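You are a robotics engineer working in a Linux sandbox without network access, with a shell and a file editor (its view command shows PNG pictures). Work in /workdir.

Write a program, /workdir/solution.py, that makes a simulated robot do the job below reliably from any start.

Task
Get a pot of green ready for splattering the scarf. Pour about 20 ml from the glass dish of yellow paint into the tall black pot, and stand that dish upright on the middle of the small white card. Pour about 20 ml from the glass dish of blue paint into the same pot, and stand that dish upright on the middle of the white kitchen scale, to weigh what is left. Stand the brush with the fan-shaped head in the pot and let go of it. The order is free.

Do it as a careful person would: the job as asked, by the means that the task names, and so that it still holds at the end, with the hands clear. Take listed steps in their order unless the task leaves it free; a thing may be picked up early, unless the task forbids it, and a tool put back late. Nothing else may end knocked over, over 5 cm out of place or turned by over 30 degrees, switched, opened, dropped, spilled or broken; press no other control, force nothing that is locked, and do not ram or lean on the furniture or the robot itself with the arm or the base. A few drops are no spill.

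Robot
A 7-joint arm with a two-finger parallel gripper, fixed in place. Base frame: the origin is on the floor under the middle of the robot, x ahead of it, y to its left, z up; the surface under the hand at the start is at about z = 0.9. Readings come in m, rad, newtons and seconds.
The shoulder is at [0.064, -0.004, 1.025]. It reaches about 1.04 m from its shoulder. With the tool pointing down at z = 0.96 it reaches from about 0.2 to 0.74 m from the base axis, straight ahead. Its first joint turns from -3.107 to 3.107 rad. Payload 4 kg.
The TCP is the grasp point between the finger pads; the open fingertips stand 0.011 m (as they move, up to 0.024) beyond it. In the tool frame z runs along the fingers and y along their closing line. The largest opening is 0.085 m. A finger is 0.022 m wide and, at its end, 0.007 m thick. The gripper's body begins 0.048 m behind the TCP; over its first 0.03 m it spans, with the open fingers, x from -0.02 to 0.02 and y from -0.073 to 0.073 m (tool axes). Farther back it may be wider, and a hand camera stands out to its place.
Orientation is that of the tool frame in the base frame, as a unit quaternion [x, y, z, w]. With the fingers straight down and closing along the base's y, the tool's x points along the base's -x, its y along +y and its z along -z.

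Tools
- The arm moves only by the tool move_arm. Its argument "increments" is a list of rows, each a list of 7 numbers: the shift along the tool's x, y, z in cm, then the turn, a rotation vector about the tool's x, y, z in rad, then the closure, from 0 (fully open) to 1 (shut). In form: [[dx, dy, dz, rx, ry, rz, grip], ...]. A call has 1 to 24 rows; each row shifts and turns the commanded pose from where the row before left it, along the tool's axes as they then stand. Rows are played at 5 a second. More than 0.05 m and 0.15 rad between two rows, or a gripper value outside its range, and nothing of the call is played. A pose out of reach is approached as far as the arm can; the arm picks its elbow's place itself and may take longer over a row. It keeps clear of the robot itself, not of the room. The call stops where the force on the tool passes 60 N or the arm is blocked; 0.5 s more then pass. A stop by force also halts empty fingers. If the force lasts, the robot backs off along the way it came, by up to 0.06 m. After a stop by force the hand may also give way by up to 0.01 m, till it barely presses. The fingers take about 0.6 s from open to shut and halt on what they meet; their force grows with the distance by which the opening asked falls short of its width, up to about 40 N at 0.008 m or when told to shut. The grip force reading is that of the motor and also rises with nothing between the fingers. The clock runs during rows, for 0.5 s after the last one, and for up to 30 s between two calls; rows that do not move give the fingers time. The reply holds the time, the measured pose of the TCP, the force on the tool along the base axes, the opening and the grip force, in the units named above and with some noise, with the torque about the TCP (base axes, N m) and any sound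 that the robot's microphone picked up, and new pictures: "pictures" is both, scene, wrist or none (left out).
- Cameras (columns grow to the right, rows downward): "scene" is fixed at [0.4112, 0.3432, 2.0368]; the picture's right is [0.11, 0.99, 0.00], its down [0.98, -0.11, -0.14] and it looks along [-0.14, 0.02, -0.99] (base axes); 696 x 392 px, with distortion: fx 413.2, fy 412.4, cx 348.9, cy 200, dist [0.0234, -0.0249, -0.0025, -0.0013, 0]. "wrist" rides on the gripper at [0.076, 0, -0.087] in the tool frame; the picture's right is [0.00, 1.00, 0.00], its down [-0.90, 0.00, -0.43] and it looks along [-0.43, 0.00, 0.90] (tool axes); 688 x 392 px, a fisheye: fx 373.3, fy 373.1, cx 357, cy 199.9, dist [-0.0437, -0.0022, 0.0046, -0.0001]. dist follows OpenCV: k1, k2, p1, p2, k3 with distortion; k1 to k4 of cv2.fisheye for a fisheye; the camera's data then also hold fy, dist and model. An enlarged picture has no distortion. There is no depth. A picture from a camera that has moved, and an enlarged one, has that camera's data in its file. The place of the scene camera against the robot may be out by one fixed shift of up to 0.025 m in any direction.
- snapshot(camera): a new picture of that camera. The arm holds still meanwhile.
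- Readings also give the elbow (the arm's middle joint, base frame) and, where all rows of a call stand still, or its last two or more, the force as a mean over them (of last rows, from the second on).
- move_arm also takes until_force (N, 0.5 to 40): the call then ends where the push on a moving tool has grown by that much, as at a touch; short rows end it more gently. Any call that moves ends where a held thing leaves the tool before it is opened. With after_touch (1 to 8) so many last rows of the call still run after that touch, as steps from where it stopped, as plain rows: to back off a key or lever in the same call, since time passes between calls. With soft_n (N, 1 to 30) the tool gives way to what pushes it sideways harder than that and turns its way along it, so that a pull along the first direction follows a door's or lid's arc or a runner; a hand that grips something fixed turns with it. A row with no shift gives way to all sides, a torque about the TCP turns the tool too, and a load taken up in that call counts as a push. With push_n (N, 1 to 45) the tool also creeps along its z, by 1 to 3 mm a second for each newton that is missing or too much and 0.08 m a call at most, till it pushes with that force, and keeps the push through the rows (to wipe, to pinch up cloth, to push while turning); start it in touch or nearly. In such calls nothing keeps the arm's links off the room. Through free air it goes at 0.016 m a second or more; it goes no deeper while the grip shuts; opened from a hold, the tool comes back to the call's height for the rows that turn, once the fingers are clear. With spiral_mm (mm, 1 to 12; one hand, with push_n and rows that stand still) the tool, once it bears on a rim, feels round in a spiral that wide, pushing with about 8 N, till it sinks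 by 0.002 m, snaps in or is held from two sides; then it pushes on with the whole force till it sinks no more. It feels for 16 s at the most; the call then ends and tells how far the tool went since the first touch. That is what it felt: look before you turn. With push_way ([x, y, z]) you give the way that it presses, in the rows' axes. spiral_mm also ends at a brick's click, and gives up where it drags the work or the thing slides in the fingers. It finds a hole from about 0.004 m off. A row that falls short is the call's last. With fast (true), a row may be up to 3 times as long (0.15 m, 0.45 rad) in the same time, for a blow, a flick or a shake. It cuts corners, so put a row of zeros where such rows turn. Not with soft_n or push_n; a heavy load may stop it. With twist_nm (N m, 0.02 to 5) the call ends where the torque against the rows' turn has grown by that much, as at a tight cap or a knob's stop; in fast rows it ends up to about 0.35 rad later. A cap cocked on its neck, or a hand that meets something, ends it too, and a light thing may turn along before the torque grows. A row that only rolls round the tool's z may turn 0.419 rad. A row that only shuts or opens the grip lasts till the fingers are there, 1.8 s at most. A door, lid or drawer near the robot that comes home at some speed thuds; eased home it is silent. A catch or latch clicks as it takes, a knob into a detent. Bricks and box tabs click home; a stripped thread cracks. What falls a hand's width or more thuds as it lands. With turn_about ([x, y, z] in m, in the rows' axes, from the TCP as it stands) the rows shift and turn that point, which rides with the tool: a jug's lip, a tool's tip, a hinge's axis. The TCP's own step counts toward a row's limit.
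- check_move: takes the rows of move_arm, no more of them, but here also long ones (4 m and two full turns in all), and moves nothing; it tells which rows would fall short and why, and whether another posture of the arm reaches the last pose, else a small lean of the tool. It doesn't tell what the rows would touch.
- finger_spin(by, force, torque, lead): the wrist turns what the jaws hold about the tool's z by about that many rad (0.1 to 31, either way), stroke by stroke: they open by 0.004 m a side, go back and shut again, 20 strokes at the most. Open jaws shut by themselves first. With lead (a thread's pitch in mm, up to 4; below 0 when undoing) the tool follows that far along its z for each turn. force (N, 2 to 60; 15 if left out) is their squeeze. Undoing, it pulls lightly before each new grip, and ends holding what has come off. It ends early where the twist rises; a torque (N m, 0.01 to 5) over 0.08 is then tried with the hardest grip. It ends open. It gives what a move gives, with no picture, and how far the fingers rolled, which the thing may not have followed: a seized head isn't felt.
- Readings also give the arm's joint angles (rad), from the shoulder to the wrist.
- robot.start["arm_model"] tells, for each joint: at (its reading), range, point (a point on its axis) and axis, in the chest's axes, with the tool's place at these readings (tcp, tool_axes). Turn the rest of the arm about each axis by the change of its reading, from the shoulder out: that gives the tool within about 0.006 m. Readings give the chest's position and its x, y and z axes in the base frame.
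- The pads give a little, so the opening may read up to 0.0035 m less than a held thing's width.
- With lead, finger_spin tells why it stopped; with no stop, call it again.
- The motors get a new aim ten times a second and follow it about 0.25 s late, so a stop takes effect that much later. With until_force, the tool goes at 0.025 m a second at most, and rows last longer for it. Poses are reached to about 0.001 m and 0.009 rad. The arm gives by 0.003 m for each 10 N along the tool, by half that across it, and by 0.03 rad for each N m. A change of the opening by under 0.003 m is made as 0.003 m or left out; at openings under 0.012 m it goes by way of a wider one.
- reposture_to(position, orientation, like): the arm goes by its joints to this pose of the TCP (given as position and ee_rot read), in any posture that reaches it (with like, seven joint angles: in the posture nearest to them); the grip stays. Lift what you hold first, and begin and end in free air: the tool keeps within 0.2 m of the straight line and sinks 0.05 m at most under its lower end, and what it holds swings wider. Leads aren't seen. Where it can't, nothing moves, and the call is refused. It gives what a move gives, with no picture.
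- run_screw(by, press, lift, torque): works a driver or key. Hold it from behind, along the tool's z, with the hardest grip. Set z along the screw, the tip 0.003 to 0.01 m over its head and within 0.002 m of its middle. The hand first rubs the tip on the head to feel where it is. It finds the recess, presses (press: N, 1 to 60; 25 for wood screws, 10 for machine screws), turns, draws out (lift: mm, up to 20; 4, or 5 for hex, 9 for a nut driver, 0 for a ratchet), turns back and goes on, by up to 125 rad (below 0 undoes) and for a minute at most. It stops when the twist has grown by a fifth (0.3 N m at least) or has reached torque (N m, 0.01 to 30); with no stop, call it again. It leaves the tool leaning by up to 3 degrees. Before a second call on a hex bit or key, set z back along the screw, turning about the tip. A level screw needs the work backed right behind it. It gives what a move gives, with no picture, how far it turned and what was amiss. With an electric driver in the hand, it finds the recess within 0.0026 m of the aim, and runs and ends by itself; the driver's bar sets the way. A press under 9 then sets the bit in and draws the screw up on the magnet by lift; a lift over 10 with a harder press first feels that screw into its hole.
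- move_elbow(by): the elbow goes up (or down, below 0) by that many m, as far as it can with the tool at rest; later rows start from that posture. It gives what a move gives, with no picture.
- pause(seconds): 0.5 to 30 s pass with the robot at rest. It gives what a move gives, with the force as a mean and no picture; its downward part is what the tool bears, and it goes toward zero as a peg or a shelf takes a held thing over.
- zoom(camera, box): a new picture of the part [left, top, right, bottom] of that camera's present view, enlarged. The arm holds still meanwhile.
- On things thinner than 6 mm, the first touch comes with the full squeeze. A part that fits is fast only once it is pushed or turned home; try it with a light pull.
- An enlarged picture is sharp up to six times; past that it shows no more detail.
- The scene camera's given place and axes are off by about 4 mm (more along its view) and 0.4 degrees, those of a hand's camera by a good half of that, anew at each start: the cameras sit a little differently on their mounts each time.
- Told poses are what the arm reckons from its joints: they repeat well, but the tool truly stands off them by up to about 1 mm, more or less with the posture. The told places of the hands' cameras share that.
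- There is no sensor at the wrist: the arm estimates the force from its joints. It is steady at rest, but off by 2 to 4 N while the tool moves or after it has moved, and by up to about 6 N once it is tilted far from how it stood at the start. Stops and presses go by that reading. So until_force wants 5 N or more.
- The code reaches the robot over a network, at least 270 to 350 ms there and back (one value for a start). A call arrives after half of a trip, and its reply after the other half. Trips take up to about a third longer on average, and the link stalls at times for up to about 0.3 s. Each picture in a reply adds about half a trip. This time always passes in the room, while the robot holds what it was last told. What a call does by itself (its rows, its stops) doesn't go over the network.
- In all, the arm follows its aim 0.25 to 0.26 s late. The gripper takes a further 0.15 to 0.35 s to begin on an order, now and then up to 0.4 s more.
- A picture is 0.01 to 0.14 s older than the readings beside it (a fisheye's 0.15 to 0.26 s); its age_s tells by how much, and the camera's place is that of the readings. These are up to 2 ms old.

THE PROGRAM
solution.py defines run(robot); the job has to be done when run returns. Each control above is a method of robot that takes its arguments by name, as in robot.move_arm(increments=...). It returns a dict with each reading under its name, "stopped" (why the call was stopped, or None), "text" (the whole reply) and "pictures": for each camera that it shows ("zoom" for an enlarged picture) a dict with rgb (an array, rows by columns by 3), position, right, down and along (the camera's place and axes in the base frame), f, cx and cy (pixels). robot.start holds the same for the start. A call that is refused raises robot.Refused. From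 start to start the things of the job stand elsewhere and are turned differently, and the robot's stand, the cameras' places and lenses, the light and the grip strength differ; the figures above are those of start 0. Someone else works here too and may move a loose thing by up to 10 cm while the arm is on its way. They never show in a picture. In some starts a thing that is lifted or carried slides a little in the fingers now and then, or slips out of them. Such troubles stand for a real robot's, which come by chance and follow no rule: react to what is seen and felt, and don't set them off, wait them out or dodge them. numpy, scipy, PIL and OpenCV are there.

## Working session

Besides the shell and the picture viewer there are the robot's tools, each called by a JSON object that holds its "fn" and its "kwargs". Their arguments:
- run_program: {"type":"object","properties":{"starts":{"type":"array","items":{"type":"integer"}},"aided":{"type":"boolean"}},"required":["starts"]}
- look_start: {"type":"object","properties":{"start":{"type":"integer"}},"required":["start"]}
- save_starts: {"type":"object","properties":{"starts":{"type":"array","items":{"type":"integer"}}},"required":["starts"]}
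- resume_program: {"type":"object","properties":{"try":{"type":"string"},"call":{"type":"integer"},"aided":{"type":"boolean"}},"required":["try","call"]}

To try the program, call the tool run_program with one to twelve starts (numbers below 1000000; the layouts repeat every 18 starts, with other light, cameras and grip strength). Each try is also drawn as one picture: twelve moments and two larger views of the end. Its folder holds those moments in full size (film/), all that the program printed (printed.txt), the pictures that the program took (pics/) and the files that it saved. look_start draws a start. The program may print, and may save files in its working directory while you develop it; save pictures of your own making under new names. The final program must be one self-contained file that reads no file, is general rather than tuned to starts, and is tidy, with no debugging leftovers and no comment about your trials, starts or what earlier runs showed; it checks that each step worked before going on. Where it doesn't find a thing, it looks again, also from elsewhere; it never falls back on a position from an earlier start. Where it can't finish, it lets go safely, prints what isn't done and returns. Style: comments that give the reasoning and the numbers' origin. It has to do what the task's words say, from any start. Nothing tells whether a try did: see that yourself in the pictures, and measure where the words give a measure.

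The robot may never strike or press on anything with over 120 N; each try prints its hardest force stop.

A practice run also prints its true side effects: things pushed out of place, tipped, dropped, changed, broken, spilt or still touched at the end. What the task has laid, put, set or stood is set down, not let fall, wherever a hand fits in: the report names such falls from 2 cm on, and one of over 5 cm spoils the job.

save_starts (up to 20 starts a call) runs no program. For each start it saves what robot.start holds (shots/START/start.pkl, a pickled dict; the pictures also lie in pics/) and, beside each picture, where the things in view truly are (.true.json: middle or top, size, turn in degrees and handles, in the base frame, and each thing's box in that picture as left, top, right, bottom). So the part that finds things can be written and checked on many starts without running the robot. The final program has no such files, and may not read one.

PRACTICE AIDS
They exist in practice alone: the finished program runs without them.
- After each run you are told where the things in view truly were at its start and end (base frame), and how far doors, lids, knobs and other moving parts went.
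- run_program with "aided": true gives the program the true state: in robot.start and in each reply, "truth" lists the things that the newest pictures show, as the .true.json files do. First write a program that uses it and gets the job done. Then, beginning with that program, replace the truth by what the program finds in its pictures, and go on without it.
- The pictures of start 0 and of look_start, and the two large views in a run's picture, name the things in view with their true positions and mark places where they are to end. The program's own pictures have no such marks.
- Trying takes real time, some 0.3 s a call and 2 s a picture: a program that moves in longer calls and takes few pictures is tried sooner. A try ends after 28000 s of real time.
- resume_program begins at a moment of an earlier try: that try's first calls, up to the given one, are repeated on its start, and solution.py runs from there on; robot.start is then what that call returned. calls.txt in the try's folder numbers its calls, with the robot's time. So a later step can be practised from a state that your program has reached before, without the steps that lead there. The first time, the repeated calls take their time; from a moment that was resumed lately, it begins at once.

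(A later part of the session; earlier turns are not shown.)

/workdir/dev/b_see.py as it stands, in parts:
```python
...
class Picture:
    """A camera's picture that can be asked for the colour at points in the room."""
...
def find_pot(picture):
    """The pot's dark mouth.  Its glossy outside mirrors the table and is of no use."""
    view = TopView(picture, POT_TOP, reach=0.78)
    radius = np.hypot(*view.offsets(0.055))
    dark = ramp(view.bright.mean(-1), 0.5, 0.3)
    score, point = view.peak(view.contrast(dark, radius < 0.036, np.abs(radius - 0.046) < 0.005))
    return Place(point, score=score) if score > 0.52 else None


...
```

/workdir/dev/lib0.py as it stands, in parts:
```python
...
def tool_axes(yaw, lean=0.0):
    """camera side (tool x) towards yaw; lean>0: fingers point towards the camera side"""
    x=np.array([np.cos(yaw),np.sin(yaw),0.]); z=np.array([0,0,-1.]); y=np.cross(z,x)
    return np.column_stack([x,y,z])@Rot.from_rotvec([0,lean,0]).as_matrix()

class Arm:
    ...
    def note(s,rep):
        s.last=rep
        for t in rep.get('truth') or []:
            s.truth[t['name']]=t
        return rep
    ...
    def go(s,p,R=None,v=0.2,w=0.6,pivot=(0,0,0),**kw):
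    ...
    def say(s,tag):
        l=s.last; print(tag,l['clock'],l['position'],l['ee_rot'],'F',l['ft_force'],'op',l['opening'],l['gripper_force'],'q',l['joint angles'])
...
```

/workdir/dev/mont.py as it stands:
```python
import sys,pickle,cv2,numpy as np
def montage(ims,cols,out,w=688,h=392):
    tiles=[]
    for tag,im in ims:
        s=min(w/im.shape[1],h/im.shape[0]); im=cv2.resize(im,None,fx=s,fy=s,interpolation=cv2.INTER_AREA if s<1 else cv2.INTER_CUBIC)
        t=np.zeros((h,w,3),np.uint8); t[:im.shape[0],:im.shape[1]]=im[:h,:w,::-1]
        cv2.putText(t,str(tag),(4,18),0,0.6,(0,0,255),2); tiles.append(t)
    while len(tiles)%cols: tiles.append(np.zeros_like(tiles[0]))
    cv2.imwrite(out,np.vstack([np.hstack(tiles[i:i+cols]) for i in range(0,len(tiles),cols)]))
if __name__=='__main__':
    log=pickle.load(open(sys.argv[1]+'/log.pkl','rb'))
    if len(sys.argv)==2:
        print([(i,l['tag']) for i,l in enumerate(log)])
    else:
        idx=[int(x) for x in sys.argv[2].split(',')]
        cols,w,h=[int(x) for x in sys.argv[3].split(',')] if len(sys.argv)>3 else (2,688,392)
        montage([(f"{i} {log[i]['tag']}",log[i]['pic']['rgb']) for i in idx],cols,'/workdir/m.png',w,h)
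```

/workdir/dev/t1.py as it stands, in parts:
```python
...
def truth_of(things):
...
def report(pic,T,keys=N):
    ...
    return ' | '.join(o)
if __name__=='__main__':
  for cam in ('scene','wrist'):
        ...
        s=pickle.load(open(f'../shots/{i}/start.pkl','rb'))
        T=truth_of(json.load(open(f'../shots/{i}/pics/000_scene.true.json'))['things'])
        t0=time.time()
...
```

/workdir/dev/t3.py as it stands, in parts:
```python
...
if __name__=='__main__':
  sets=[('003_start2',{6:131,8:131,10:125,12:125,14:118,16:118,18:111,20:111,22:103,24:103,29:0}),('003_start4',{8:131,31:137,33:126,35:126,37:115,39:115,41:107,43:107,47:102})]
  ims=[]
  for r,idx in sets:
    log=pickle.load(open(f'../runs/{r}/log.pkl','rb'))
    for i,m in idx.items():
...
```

View /workdir/m.png

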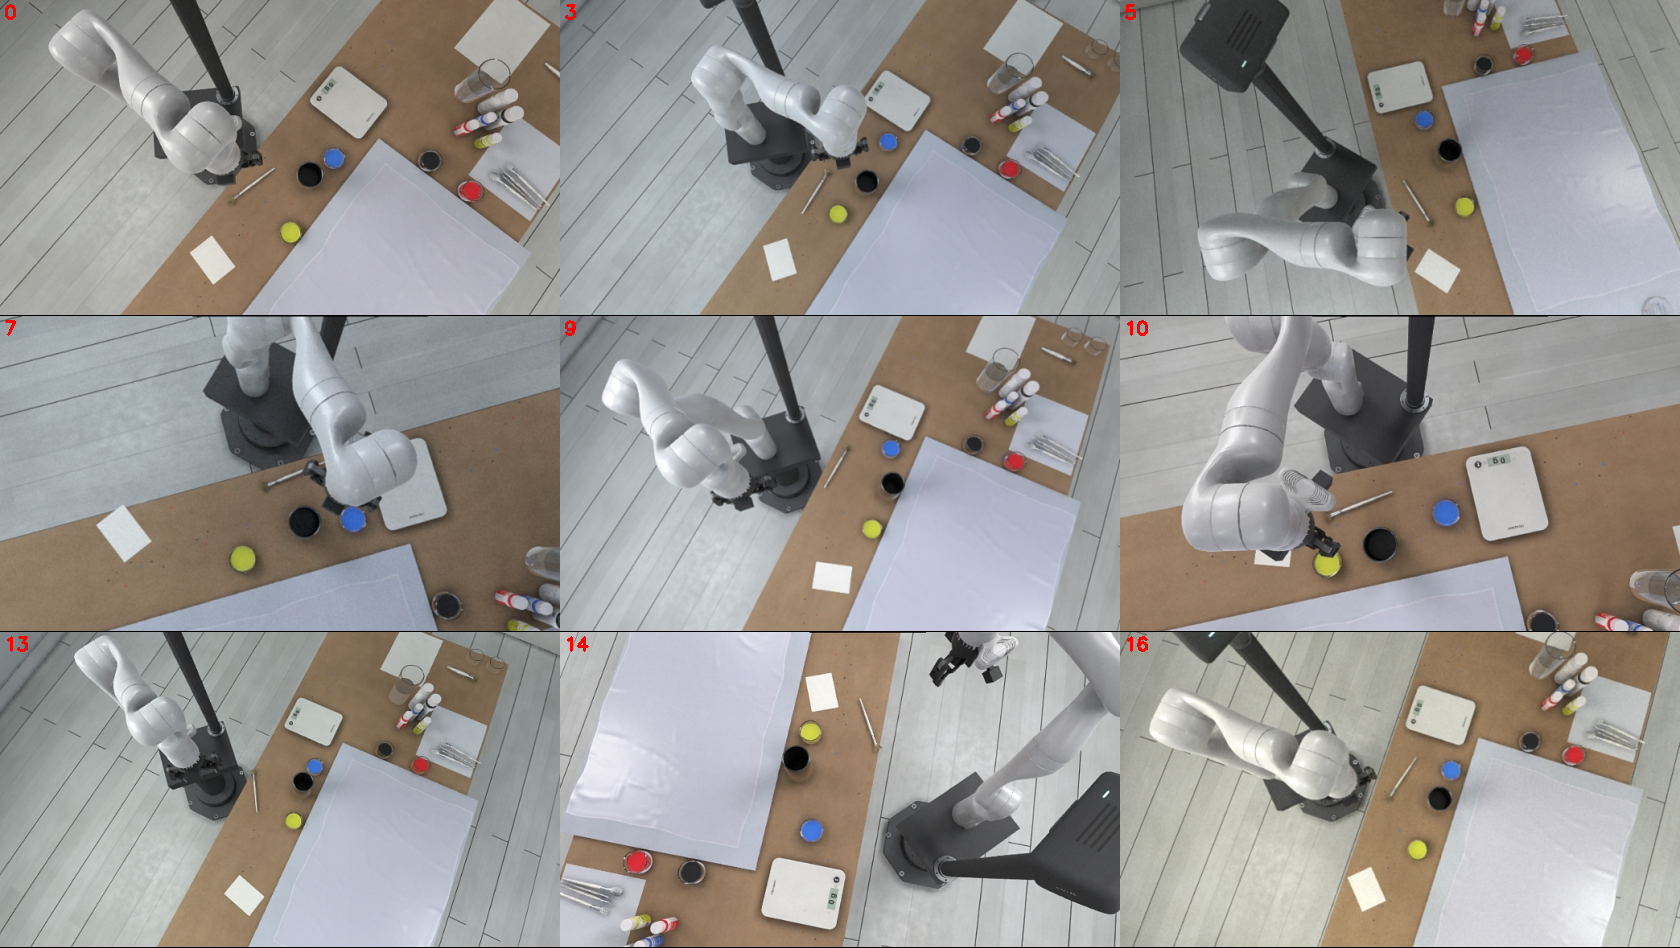

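```bash
cd /workdir/dev; python3 - <<'E'
import pickle,numpy as np
for i in range(18):
    s=pickle.load(open(f'../shots/{i}/start.pkl','rb'))
    w=s['pictures']['wrist']
    print(i,s['position'],s['ee_rot'],s['joint angles'],s['chest position'],w['cx'],w['cy'],w['f'],w['rgb'].shape)
E
cat > e4.py <<'E'
def body(robot,A):
    def chk(tag,poses):
        p,R=A.p,A.R; rows=[]
        for q,Q in poses:
            q=np.array(q,float)
            rows.append([float(v) for v in [*(R.T@(q-p)*100),*Rot.from_matrix(R.T@Q).as_rotvec(),A.grip]]); p,R=q,Q
        t=time.time()
        try:
            rep=robot.check_move(increments=rows)
            print(tag,'%.1fs'%(time.time()-t),{k:v for k,v in rep.items() if k!='pictures'})
        except robot.Refused as e: print(tag,'refused',e)
    r=np.radians; L=r(20)
    A.note(robot.reposture_to(position=[0.5,0,1.15],orientation=list(Rot.from_matrix(tool_axes(0,L)).as_quat()),like=[0,0.4,0,1.2,0,1.2,0])); A.say('look')
    chk('ok',[([0.6,0,1.1],tool_axes(0,L))])
    chk('far',[([0.6,0,1.1],tool_axes(0,L)),([0.9,0,1.1],tool_axes(0,L)),([0.6,0,1.1],tool_axes(0,L))])
    for end in (170,180,200,230):
        chk('q7 %d'%end,[([0.45,0,1.1],tool_axes(r(a),r(12))) for a in np.linspace(0,end,8)]+[([0.45,0,0.93],tool_axes(r(end),r(12)))])
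    chk('q6',[([0.55,0,1.25],tool_axes(0,r(-20)))])
    for az in (90,105,120):
        chk('mast %d'%az,[([0.064+0.5*np.cos(r(a)),0.5*np.sin(r(a)),1.1],tool_axes(r(a),L)) for a in np.linspace(0,az,8)])
    for rs in (0.6,0.63,0.66):
        chk('pour %.2f'%rs,[([0.064+rs,-0.03,1.07],tool_axes(r(90),L)),([0.064+rs,-0.03,1.09],tool_axes(r(90),r(-30)))])
    chk('near',[([0.064+0.22,0,1.15],tool_axes(0,L)),([0.064+0.22,0,1.1],tool_axes(r(90),r(12))),([0.064+0.22,0,0.93],tool_axes(r(90),r(12)))])
    for a in np.linspace(0,190,5)[1:]:
        A.go([0.45,0,1.1],tool_axes(r(a),r(12))); A.say('turn %d'%a); print(np.degrees(np.arctan2(A.R[0,1],-A.R[1,1])))
    print(A.last['text'])
def run(robot):
    A=Arm(robot); body(robot,A)
E
cat lib0.py e4.py > ../solution.py
```

```text
0 [0.2984, 0.2288, 1.2361] [-0.002, 1.0, -0.001, 0.001] [0.81, 0.077, 0.054, 1.166, -0.003, 1.899, 2.388] [0.0001, 0.0, 1.0249] 357.0 199.9 373.3 (392, 688, 3)
1 [0.3956, 0.2341, 1.2361] [0.0, 1.0, 0.0, 0.0] [0.515, 0.29, -0.154, 0.904, 0.047, 1.951, 2.498] [-0.0, 0.0001, 1.0248] 357.0 199.9 373.3 (392, 688, 3)
2 [0.3042, 0.2206, 1.236] [0.0, 1.0, 0.0, 0.0] [0.75, 0.075, 0.024, 1.169, -0.002, 1.899, 2.414] [-0.0001, -0.0, 1.0248] 357.0 199.9 373.3 (392, 688, 3)
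3 [0.3194, 0.3304, 1.236] [-0.001, 1.0, 0.0, 0.0] [0.941, 0.312, 0.068, 0.866, -0.023, 1.965, 2.258] [-0.0, -0.0001, 1.0248] 357.0 199.9 373.3 (392, 688, 3)
4 [0.3677, -0.0794, 1.2358] [0.0, 1.0, 0.0, 0.0] [0.22, 0.038, 0.511, 1.213, -0.019, 1.897, -2.857] [-0.0001, 0.0001, 1.0249] 357.0 199.9 373.3 (392, 688, 3)
5 [0.3769, 0.0014, 1.2361] [0.0, 1.0, 0.0, 0.001] [1.967, -0.41, 1.281, 1.229, 0.435, 1.995, 2.621] [0.0002, -0.0001, 1.0247] 357.0 199.9 373.3 (392, 688, 3)
6 [0.4051, 0.2179, 1.2359] [0.0, 1.0, 0.0, 0.0] [0.442, 0.288, -0.197, 0.908, 0.061, 1.951, 2.532] [-0.0001, -0.0001, 1.0245] 357.0 199.9 373.3 (392, 688, 3)
7 [0.2953, 0.3529, 1.2364] [0.0, 1.0, 0.001, 0.0] [0.991, 0.323, 0.023, 0.85, -0.009, 1.967, 2.169] [-0.0001, -0.0, 1.0248] 357.0 199.9 373.3 (392, 688, 3)
8 [0.177, 0.3322, 1.236] [0.0, 1.0, 0.0, 0.0] [1.23, 0.131, 0.003, 1.103, 0.0, 1.906, 1.915] [0.0001, 0.0001, 1.0249] 357.0 199.9 373.3 (392, 688, 3)
9 [0.3762, -0.0088, 1.2359] [0.001, 1.0, -0.001, 0.0] [1.93, -0.4, 1.295, 1.23, 0.426, 1.993, 2.663] [0.0, -0.0002, 1.0247] 357.0 199.9 373.3 (392, 688, 3)
10 [0.403, 0.2214, 1.2363] [0.001, 1.0, -0.001, 0.0] [0.461, 0.288, -0.18, 0.908, 0.056, 1.951, 2.525] [0.0002, 0.0, 1.0248] 357.0 199.9 373.3 (392, 688, 3)
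11 [0.4283, 0.1672, 1.2357] [0.0, 1.0, 0.001, 0.0] [0.237, 0.284, -0.304, 0.92, 0.089, 1.948, 2.644] [-0.0002, 0.0001, 1.0248] 357.0 199.9 373.3 (392, 688, 3)
12 [0.3754, -0.021, 1.2565] [0.0, 1.0, -0.001, 0.0] [1.932, -0.374, 1.347, 1.141, 0.415, 2.051, 2.74] [-0.0001, 0.0001, 1.0247] 357.0 199.9 373.3 (392, 688, 3)
13 [0.3581, 0.1149, 1.2358] [0.0, 1.0, 0.0, 0.0] [0.227, 0.058, -0.15, 1.189, 0.009, 1.897, 2.768] [-0.0001, 0.0, 1.0248] 357.0 199.9 373.3 (392, 688, 3)
14 [0.3759, 0.0022, 1.2355] [0.0, 1.0, -0.001, 0.0] [1.943, -0.379, 1.314, 1.232, 0.401, 1.979, 2.662] [-0.0, -0.0, 1.0248] 357.0 199.9 373.3 (392, 688, 3)
15 [0.2911, 0.2388, 1.2359] [0.0, 1.0, 0.0, 0.0] [0.805, 0.082, 0.007, 1.161, 0.0, 1.897, 2.344] [-0.0001, 0.0, 1.0248] 357.0 199.9 373.3 (392, 688, 3)
16 [0.3028, 0.2224, 1.2356] [0.003, 1.0, 0.0, -0.002] [0.796, 0.075, 0.068, 1.169, -0.007, 1.899, 2.405] [-0.0002, 0.0, 1.0248] 357.0 199.9 373.3 (392, 688, 3)
17 [0.2258, 0.3008, 1.2362] [0.0, 1.0, 0.0, 0.0] [1.065, 0.11, 0.002, 1.127, 0.0, 1.902, 2.079] [-0.0, -0.0002, 1.0248] 357.0 199.9 373.3 (392, 688, 3)
```

{"fn": "run_program", "kwargs": {"starts": [12], "aided": true}}

```text
start 12: the program ran to its end; ended at 28 s after 19 calls; force stops 0; side effects: none; picture: runs/005_start12/film.png
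truly, at the start (base frame, m): yellow paint dish middle [0.621, -0.104, 0.918], turned -4.0 degrees; brush pot middle [0.549, -0.01, 0.962], turned -86.0 degrees; blank gift card middle [0.586, -0.432, 0.9], turned -19.0 degrees; blue paint dish middle [0.56, 0.133, 0.918], turned -174.0 degrees; kitchen scale pan top [0.548, 0.32, 0.918], turned -90.0 degrees; fan brush middle [0.463, -0.154, 0.904], turned 158.0 degrees; kitchen scale tare button middle [0.444, 0.265, 0.919], slid to -0.0 (shut 0.0, open 0.002)
truly, at the end (base frame, m): yellow paint dish middle [0.621, -0.104, 0.918], turned -4.0 degrees; brush pot middle [0.549, -0.01, 0.962], turned -86.0 degrees; blank gift card middle [0.586, -0.432, 0.9], turned -19.0 degrees; blue paint dish middle [0.56, 0.133, 0.918], turned -174.0 degrees; kitchen scale pan top [0.548, 0.32, 0.918], turned -90.0 degrees; fan brush middle [0.463, -0.154, 0.904], turned 158.0 degrees; kitchen scale tare button middle [0.444, 0.265, 0.919], slid to -0.0 (shut 0.0, open 0.002); kitchen scale middle [0.53, 0.32, 0.909], turned -90.0 degrees
truly, parts that move: kitchen scale tare button slides from 0 (shut) to 2 (open) mm: -0 at the start, -0 to -0 on the way, -0 at the end
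le', 'centre': [0.53, 0.32, 0.909], 'size': [0.17, 0.22, 0.018], 'yaw': -90.0, 'tilt': 0, 'foot_top_z': [0.9, 0.918]}]}
near 0.6s {'stopped': None, 'text': 'every row is in reach', 'every row is in reach': '', 'truth': [{'name': 'yellow paint dish', 'centre': [0.621, -0.104, 0.918], 'size': [0.069, 0.069, 0.036], 'yaw': -4.0, 'tilt': 0, 'foot_top_z': [0.9, 0.936]}, {'name': 'brush pot', 'centre': [0.549, -0.01, 0.962], 'size': [0.08, 0.08, 0.125], 'yaw': -86.0, 'tilt': 0, 'foot_top_z': [0.9, 1.025]}, {'name': 'blank gift card', 'centre': [0.586, -0.432, 0.9], 'size': [0.127, 0.089, 0.001], 'yaw': -19.0, 'tilt': 0, 'foot_top_z': [0.9, 0.901]}, {'name': 'blue paint dish', 'centre': [0.56, 0.133, 0.918], 'size': [0.069, 0.069, 0.036], 'yaw': -174.0, 'tilt': 0, 'foot_top_z': [0.9, 0.936]}, {'name': 'kitchen scale pan', 'top': [0.548, 0.32, 0.918], 'size': [0.146, 0.14], 'yaw': -90.0}, {'name': 'fan brush', 'centre': [0.463, -0.154, 0.904], 'size': [0.189, 0.037, 0.008], 'yaw': 158.0, 'tilt': 1, 'foot_top_z': [0.899, 0.909]}, {'name': 'kitchen scale tare button', 'centre': [0.444, 0.265, 0.919], 'handles': [[0.444, 0.265, 0.921]], 'moves': 'slides', 'axis': [0.0, 0.0, -1.0], 'now': -0.0, 'shut_open': [0.0, 0.002]}, {'name': 'kitchen scale', 'centre': [0.53, 0.32, 0.909], 'size': [0.17, 0.22, 0.018], 'yaw': -90.0, 'tilt': 0, 'foot_top_z': [0.9, 0.918]}]}
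turn 47 18.4 [0.4503, 0.0004, 1.1002] [0.91, 0.401, 0.095, -0.043] F [1.6, 1.2, 2.4] op 0.0853 0.1 q [-0.316, 0.099, -0.197, 1.604, -0.157, 1.321, 0.979]
47.574712672784734
turn 95 21.5 [0.4498, 0.0002, 1.1004] [0.671, 0.734, 0.073, -0.076] F [0.6, 0.2, 1.2] op 0.0853 0.0 q [-0.377, 0.222, -0.271, 1.463, -0.15, 1.503, 1.784]
95.10344103363764
turn 142 24.7 [0.4492, 0.0001, 1.1006] [0.319, 0.942, 0.034, -0.102] F [3.2, -1.7, 0.2] op 0.0853 0.1 q [-0.368, 0.346, -0.414, 1.314, 0.002, 1.677, 2.454]
142.58987843722917
turn 190 27.8 [0.45, -0.0003, 1.0996] [-0.084, 0.991, -0.011, -0.104] F [1.6, -1.1, 3.3] op 0.0853 0.0 q [-0.41, 0.419, -0.698, 1.276, 0.251, 1.747, 3.058]
-170.2839732588993
clock: 27.8
position: [0.45, -0.0003, 1.0996]
ee_rot: [-0.084, 0.991, -0.011, -0.104]
ft_force: [1.6, -1.1, 3.3]
moment: [0.13, 0.01, 0.15]
opening: 0.0853
gripper_force: 0.0
joint angles: [-0.41, 0.419, -0.698, 1.276, 0.251, 1.747, 3.058]
elbow: [0.211, -0.0732, 1.4109]
joints allow a turn about the tool's z of: [6.283, 0.0]
chest position: [-0.0001, 0.0001, 1.0247]
chest axes: [[1.0, 0.0, 0.0], [0.0, 1.0, 0.0], [0.0, 0.0, 1.0]]
```

```bash
cd /workdir; sed "s/'truth'.*//" runs/005_start12/printed.txt | head -16
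```

```text
look 8.8 [0.5001, -0.0004, 1.1494] [0.985, -0.001, 0.174, 0.001] F [0.8, 2.5, 0.3] op 0.0853 0.1 q [-0.094, 0.049, -0.098, 1.538, 0.009, 1.204, -0.005]
ok 1.4s {'stopped': None, 'text': 'every row is in reach', 'every row is in reach': '', 
far 1.3s {'stopped': None, 'text': 'would fall short: row 2, 3 (row 2: joint 4 at its end (1 is at the shoulder); short by 0.095 m and 0.0 rad; another posture of the arm reaches the last pose)', 'would fall short': 'row 2, 3 (row 2: joint 4 at its end (1 is at the shoulder); short by 0.095 m and 0.0 rad; another posture of the arm reaches the last pose)', 
q7 170 0.7s {'stopped': None, 'text': 'every row is in reach', 'every row is in reach': '', 
q7 180 0.8s {'stopped': None, 'text': 'every row is in reach', 'every row is in reach': '', 
q7 200 0.7s {'stopped': None, 'text': 'every row is in reach', 'every row is in reach': '', 
q7 230 2.1s {'stopped': None, 'text': 'would fall short: row 8 (row 8: joint 6, 7 at its end (1 is at the shoulder); short by 0.001 m and 0.087 rad; another posture of the arm reaches the last pose)', 'would fall short': 'row 8 (row 8: joint 6, 7 at its end (1 is at the shoulder); short by 0.001 m and 0.087 rad; another posture of the arm reaches the last pose)', 
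q6 0.8s {'stopped': None, 'text': 'would fall short: row 1 (row 1: joint 6 at its end (1 is at the shoulder); short by 0.045 m and 0.279 rad; no clear posture reaches the last pose from here)', 'would fall short': 'row 1 (row 1: joint 6 at its end (1 is at the shoulder); short by 0.045 m and 0.279 rad; no clear posture reaches the last pose from here)', 
mast 90 0.7s {'stopped': None, 'text': 'every row is in reach', 'every row is in reach': '', 
mast 105 0.6s {'stopped': None, 'text': 'every row is in reach', 'every row is in reach': '', 
mast 120 2.3s {'stopped': None, 'text': 'every row is in reach', 'every row is in reach': '', 
pour 0.60 0.7s {'stopped': None, 'text': 'every row is in reach', 'every row is in reach': '', 
pour 0.63 0.8s {'stopped': None, 'text': 'every row is in reach', 'every row is in reach': '', 
pour 0.66 2.1s {'stopped': None, 'text': 'would fall short: row 1, 2 (row 1: the arm is stretched; short by 0.017 m and 0.105 rad; no clear posture reaches the last pose from here; it does with the tool turned by [0.0, -0.227, 0.122] rad about the base axes)', 'would fall short': 'row 1, 2 (row 1: the arm is stretched; short by 0.017 m and 0.105 rad; no clear posture reaches the last pose from here; it does with the tool turned by [0.0, -0.227, 0.122] rad about the base axes)', 
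near 0.6s {'stopped': None, 'text': 'every row is in reach', 'every row is in reach': '', 
turn 47 18.4 [0.4503, 0.0004, 1.1002] [0.91, 0.401, 0.095, -0.043] F [1.6, 1.2, 2.4] op 0.0853 0.1 q [-0.316, 0.099, -0.197, 1.604, -0.157, 1.321, 0.979]
```

```bash
cd /workdir/dev; python3 mont.py ../runs/002_start0; python3 mont.py ../runs/003_start2;  python3 mont.py ../runs/004_start0; ls ../runs/003_start2/film | head -20; python3 mont.py ../runs/004_start0 5,6,7,8,9,11,12,13,14,15,16,17,18,19 4,440,250
```

```text
[(0, 'high'), (1, 'high'), (2, 'hover'), (3, 'hoverz'), (4, 'down'), (5, 'grip'), (6, 'up'), (7, 'w0'), (8, 'w0'), (9, 'w0z'), (10, 'over'), (11, 'tilt30'), (12, 'tiltb30'), (13, 'tilt'), (14, 'w30'), (15, 'w30'), (16, 'w30z'), (17, 'over'), (18, 'tilt45'), (19, 'tiltb45'), (20, 'tilt'), (21, 'w45'), (22, 'w45'), (23, 'w45z'), (24, 'over'), (25, 'tilt55'), (26, 'tiltb55'), (27, 'tilt'), (28, 'w55'), (29, 'w55'), (30, 'w55z')]
[(0, 'side'), (1, 'sidez'), (2, 'high'), (3, 'hover'), (4, 'hoverz'), (5, 'grip'), (6, 'gripz'), (7, 'w0'), (8, 'w0z'), (9, 'tilt28'), (10, 'back28'), (11, 'w28'), (12, 'w28z'), (13, 'tilt34'), (14, 'back34'), (15, 'w34'), (16, 'w34z'), (17, 'tilt40'), (18, 'back40'), (19, 'w40'), (20, 'w40z'), (21, 'tilt46'), (22, 'back46'), (23, 'w46'), (24, 'w46z'), (25, 'high'), (26, 'hover'), (27, 'hoverz'), (28, 'grip'), (29, 'gripz'), (30, 'w0'), (31, 'w0z'), (32, 'tilt31'), (33, 'back31'), (34, 'w31'), (35, 'w31z'), (36, 'tilt37'), (37, 'back37'), (38, 'w37'), (39, 'w37z'), (40, 'tilt43'), (41, 'back43'), (42, 'w43'), (43, 'w43z'), (44, 'tilt50'), (45, 'back50'), (46, 'w50'), (47, 'w50z')]
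[(0, 'h1'), (1, 'h1z'), (2, 'h2z'), (3, 'brush'), (4, 'brushz'), (5, 'over'), (6, 'low'), (7, 'grip'), (8, 'up'), (9, 'turned'), (10, 'turned'), (11, 'mouth'), (12, 'half'), (13, 'bottom'), (14, 'bottomz'), (15, 'free'), (16, 'back'), (17, 'above')]
00_0s.png
01_29s.png
02_52s.png
03_75s.png
04_108s.png
05_143s.png
06_172s.png
07_220s.png
08_281s.png
09_350s.png
10_414s.png
11_512s.pngTraceback (most recent call last):
  File "/workdir/dev/mont.py", line 17, in <module>
    montage([(f"{i} {log[i]['tag']}",log[i]['pic']['rgb']) for i in idx],cols,'/workdir/m.png',w,h)
                     ~~~^^^
IndexError: list index out of range
```

View /workdir/m.png

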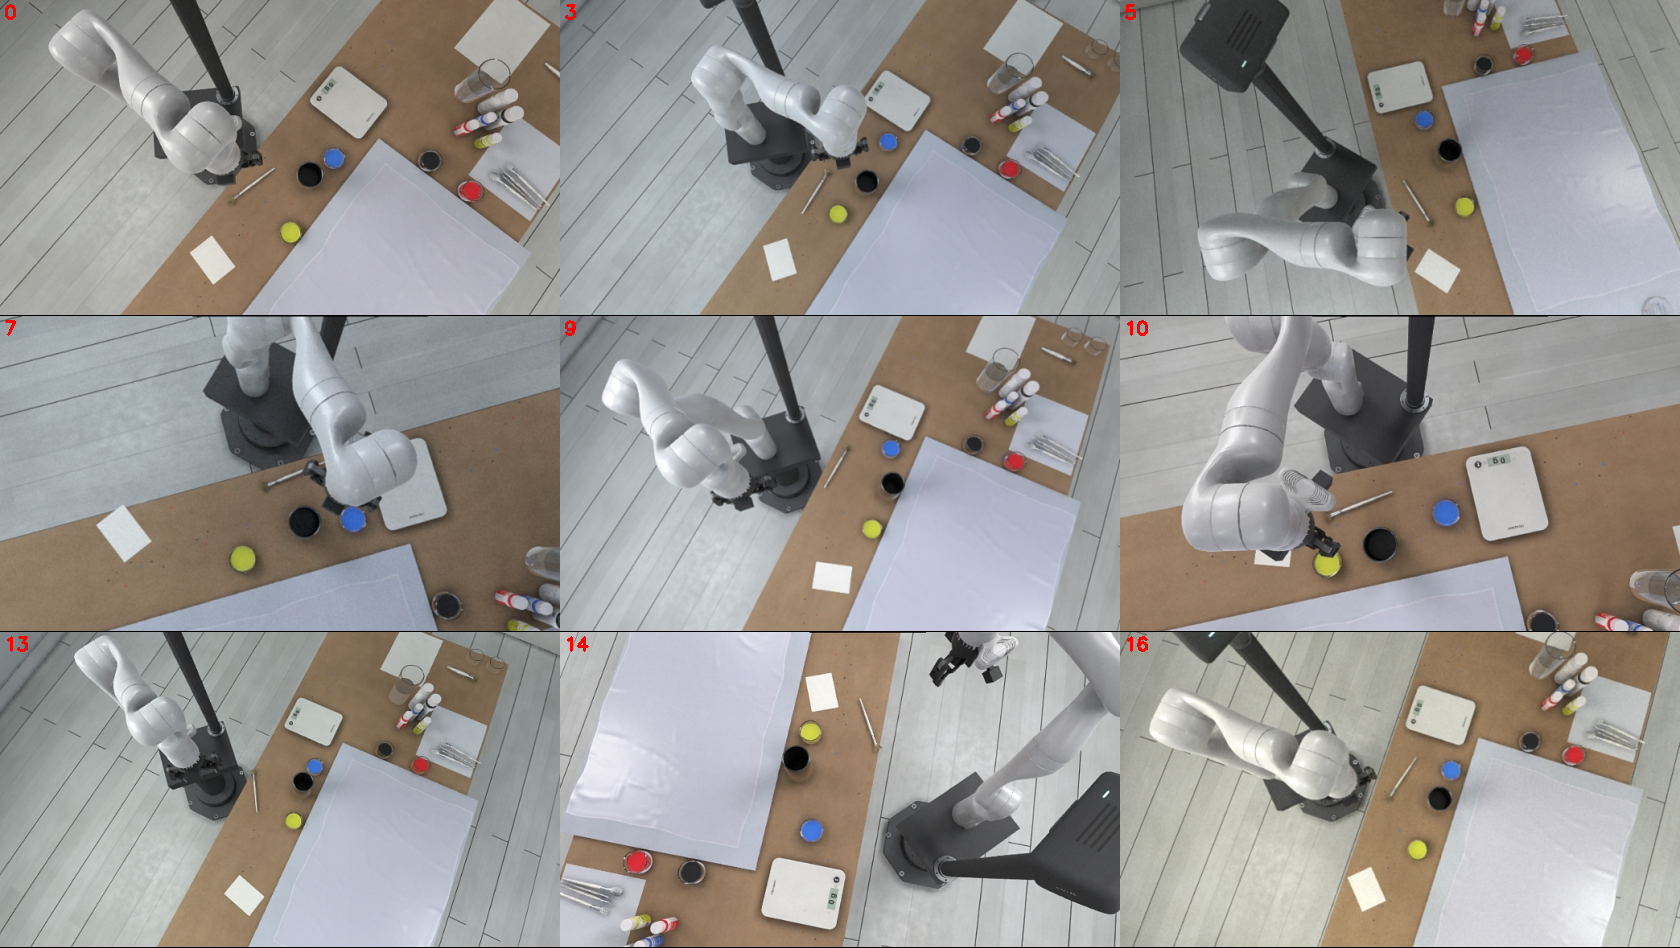

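```bash
cd /workdir/dev; python3 - <<'E'
import pickle
from mont import montage
a=pickle.load(open('../runs/004_start0/log.pkl','rb')); b=pickle.load(open('../runs/002_start0/log.pkl','rb')); c=pickle.load(open('../runs/003_start2/log.pkl','rb'))
ims=[(a[i]['tag'],a[i]['pic']['rgb']) for i in (5,7,8,11,12,13,15,16,17)]+[(b[i]['tag'],b[i]['pic']['rgb']) for i in (10,24)]+[(c[i]['tag'],c[i]['pic']['rgb']) for i in (25,)]
montage(ims,3,'../m.png',520,296)
E
```

```text
(no output)
```

View /workdir/m.png

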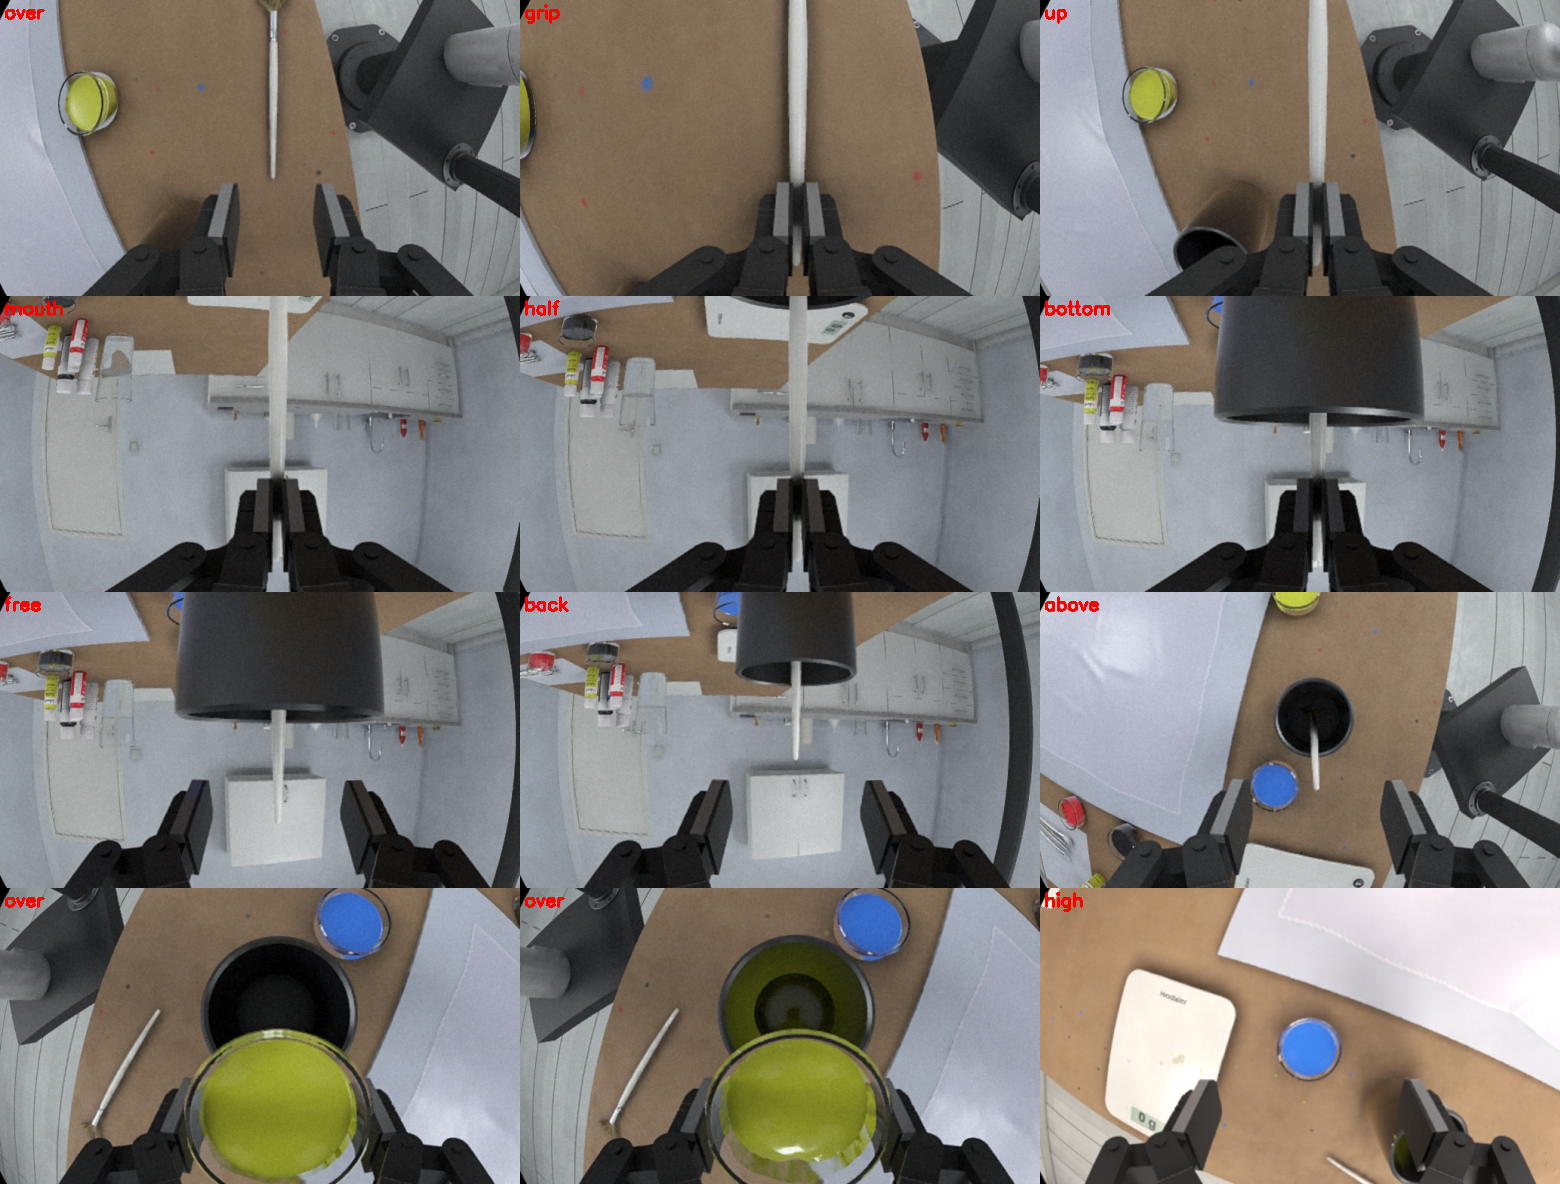

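```bash
cd /workdir/dev; sed -i 's/    dark = ramp(view.bright.mean(-1), 0.5, 0.3)/    dark = ramp(view.bright[..., ::2].mean(-1), 0.55, 0.35)    # not green, which the paint gives/' b_see.py; cat > t4.py <<'E'
exec(open('t1.py').read().split("if __name__")[0])
for r,idx in (('002_start0',{0:None,2:None,6:'dish',10:'dish',17:'dish',24:'dish'}),('003_start2',{2:None,25:None}),('003_start4',{2:None,25:None}),('004_start0',{3:None,5:None,8:'brush',17:None})):
    log=pickle.load(open(f'../runs/{r}/log.pkl','rb'))
    for i,load in idx.items():
        l=log[i]
        pic=Picture(l['pic'],dict(position=l['p'],ee_rot=Rotation.from_matrix(l['R']).as_quat(),elbow=[0,0,0],opening=l['opening']),True,load)
        print(r,i,l['tag'],report(pic,truth_of(l['truth'])))
E
python3 t4.py; cat > t5.py <<'E'
exec(open('t1.py').read().split("if __name__")[0])
for cam in ('scene','wrist'):
    o=[]
    for i in range(18):
        s=pickle.load(open(f'../shots/{i}/start.pkl','rb'))
        T=truth_of(json.load(open(f'../shots/{i}/pics/000_scene.true.json'))['things'])
        o.append(report(Picture(s['pictures'][cam],s,cam=='wrist'),T,['pot']))
    print(' | '.join(o))
E
python3 t5.py
```

```text
002_start0 0 high yel    1   -5   0 1.00 | blu   -3    1   0 0.60 | pot ---------------- | car ---------------- | sca ---------------- | bru ----------------
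002_start0 2 hover yel   -0   -5   0 0.92 | blu    3   -4   0 0.75 | pot ---------------- | car ---------------- | sca ---------------- | bru ----------------
002_start0 6 up yel ---------------- | blu   -0    0   0 0.71 | pot ---------------- | car ---------------- | sca ---------------- | bru ----------------
002_start0 10 over yel ---------------- | blu    1    8   0 0.92 | pot   -0    3   0 0.72 | car ---------------- | sca ---------------- | bru ----------------
002_start0 17 over yel ---------------- | blu    1    8   0 0.92 | pot   -0    3   0 0.74 | car ---------------- | sca ---------------- | bru ----------------
002_start0 24 over yel ---------------- | blu    1    7   0 0.93 | pot   -0    3   0 0.70 | car ---------------- | sca ---------------- | bru ----------------
003_start2 2 high yel   -1    1   0 1.00 | blu   -2    0   0 0.76 | pot ---------------- | car ---------------- | sca ---------------- | bru ----------------
003_start2 25 high yel ---------------- | blu   -1    1   0 0.99 | pot ---------------- | car ---------------- | sca    0    1   0 0.67 | bru ----------------
003_start4 2 high yel   -2   -3   0 1.00 | blu    0    0   0 0.74 | pot ---------------- | car ---------------- | sca ---------------- | bru ----------------
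003_start4 25 high yel ---------------- | blu   -0   -3   0 1.00 | pot ---------------- | car ---------------- | sca    0   -1   0 0.66 | bru ----------------
004_start0 3 brush yel ---------------- | blu ---------------- | pot   -1   -1   0 0.68 | car    4   -9   0 0.89 | sca    3   -5   0 0.69 | bru ----------------
004_start0 5 over yel    1    0   0 0.91 | blu ---------------- | pot ---------------- | car ---------------- | sca ---------------- | bru   -7    3  -0 1.71
004_start0 8 up yel   -1   -0   0 0.99 | blu ---------------- | pot ---------------- | car ---------------- | sca ---------------- | bru ----------------
004_start0 17 above yel   -2   -2   0 0.64 | blu   -6   -2   0 0.76 | pot   -4   -5   0 0.94 | car ---------------- | sca ---------------- | bru ----------------
pot   -4   12   0 0.99 | pot   12   -1   0 0.97 | pot    7   11   0 0.98 | pot    3   -1   0 0.97 | pot  -12    9   0 0.99 | pot    3    5   0 0.97 | pot   -1    5   0 0.99 | pot  -13   -3   0 0.78 | pot    7   -5   0 0.97 | pot   -7   -9   0 0.97 | pot    6   -3   0 0.99 | pot  -13    7   0 0.98 | pot   -4   17   0 0.97 | pot  -17   -8   0 0.98 | pot   -6    6   0 0.97 | pot    4   -6   0 0.98 | pot   -8    5   0 0.96 | pot   13   -9   0 0.98
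pot    1    8   0 0.88 | pot   -2   -1   0 0.65 | pot   -1   -3   0 0.69 | pot    2    0   0 0.80 | pot    2    2   0 0.56 | pot    2    5   0 0.80 | pot   -3    3   0 0.79 | pot   -4   -4   0 0.93 | pot    1    1   0 0.57 | pot   -1   -1   0 0.63 | pot    4   -3   0 0.97 | pot   -3    3   0 0.83 | pot   -3   -1   0 0.81 | pot    1    2   0 0.81 | pot   -2    0   0 0.69 | pot    5    1   0 0.62 | pot ---------------- | pot   -0   -3   0 0.55
```

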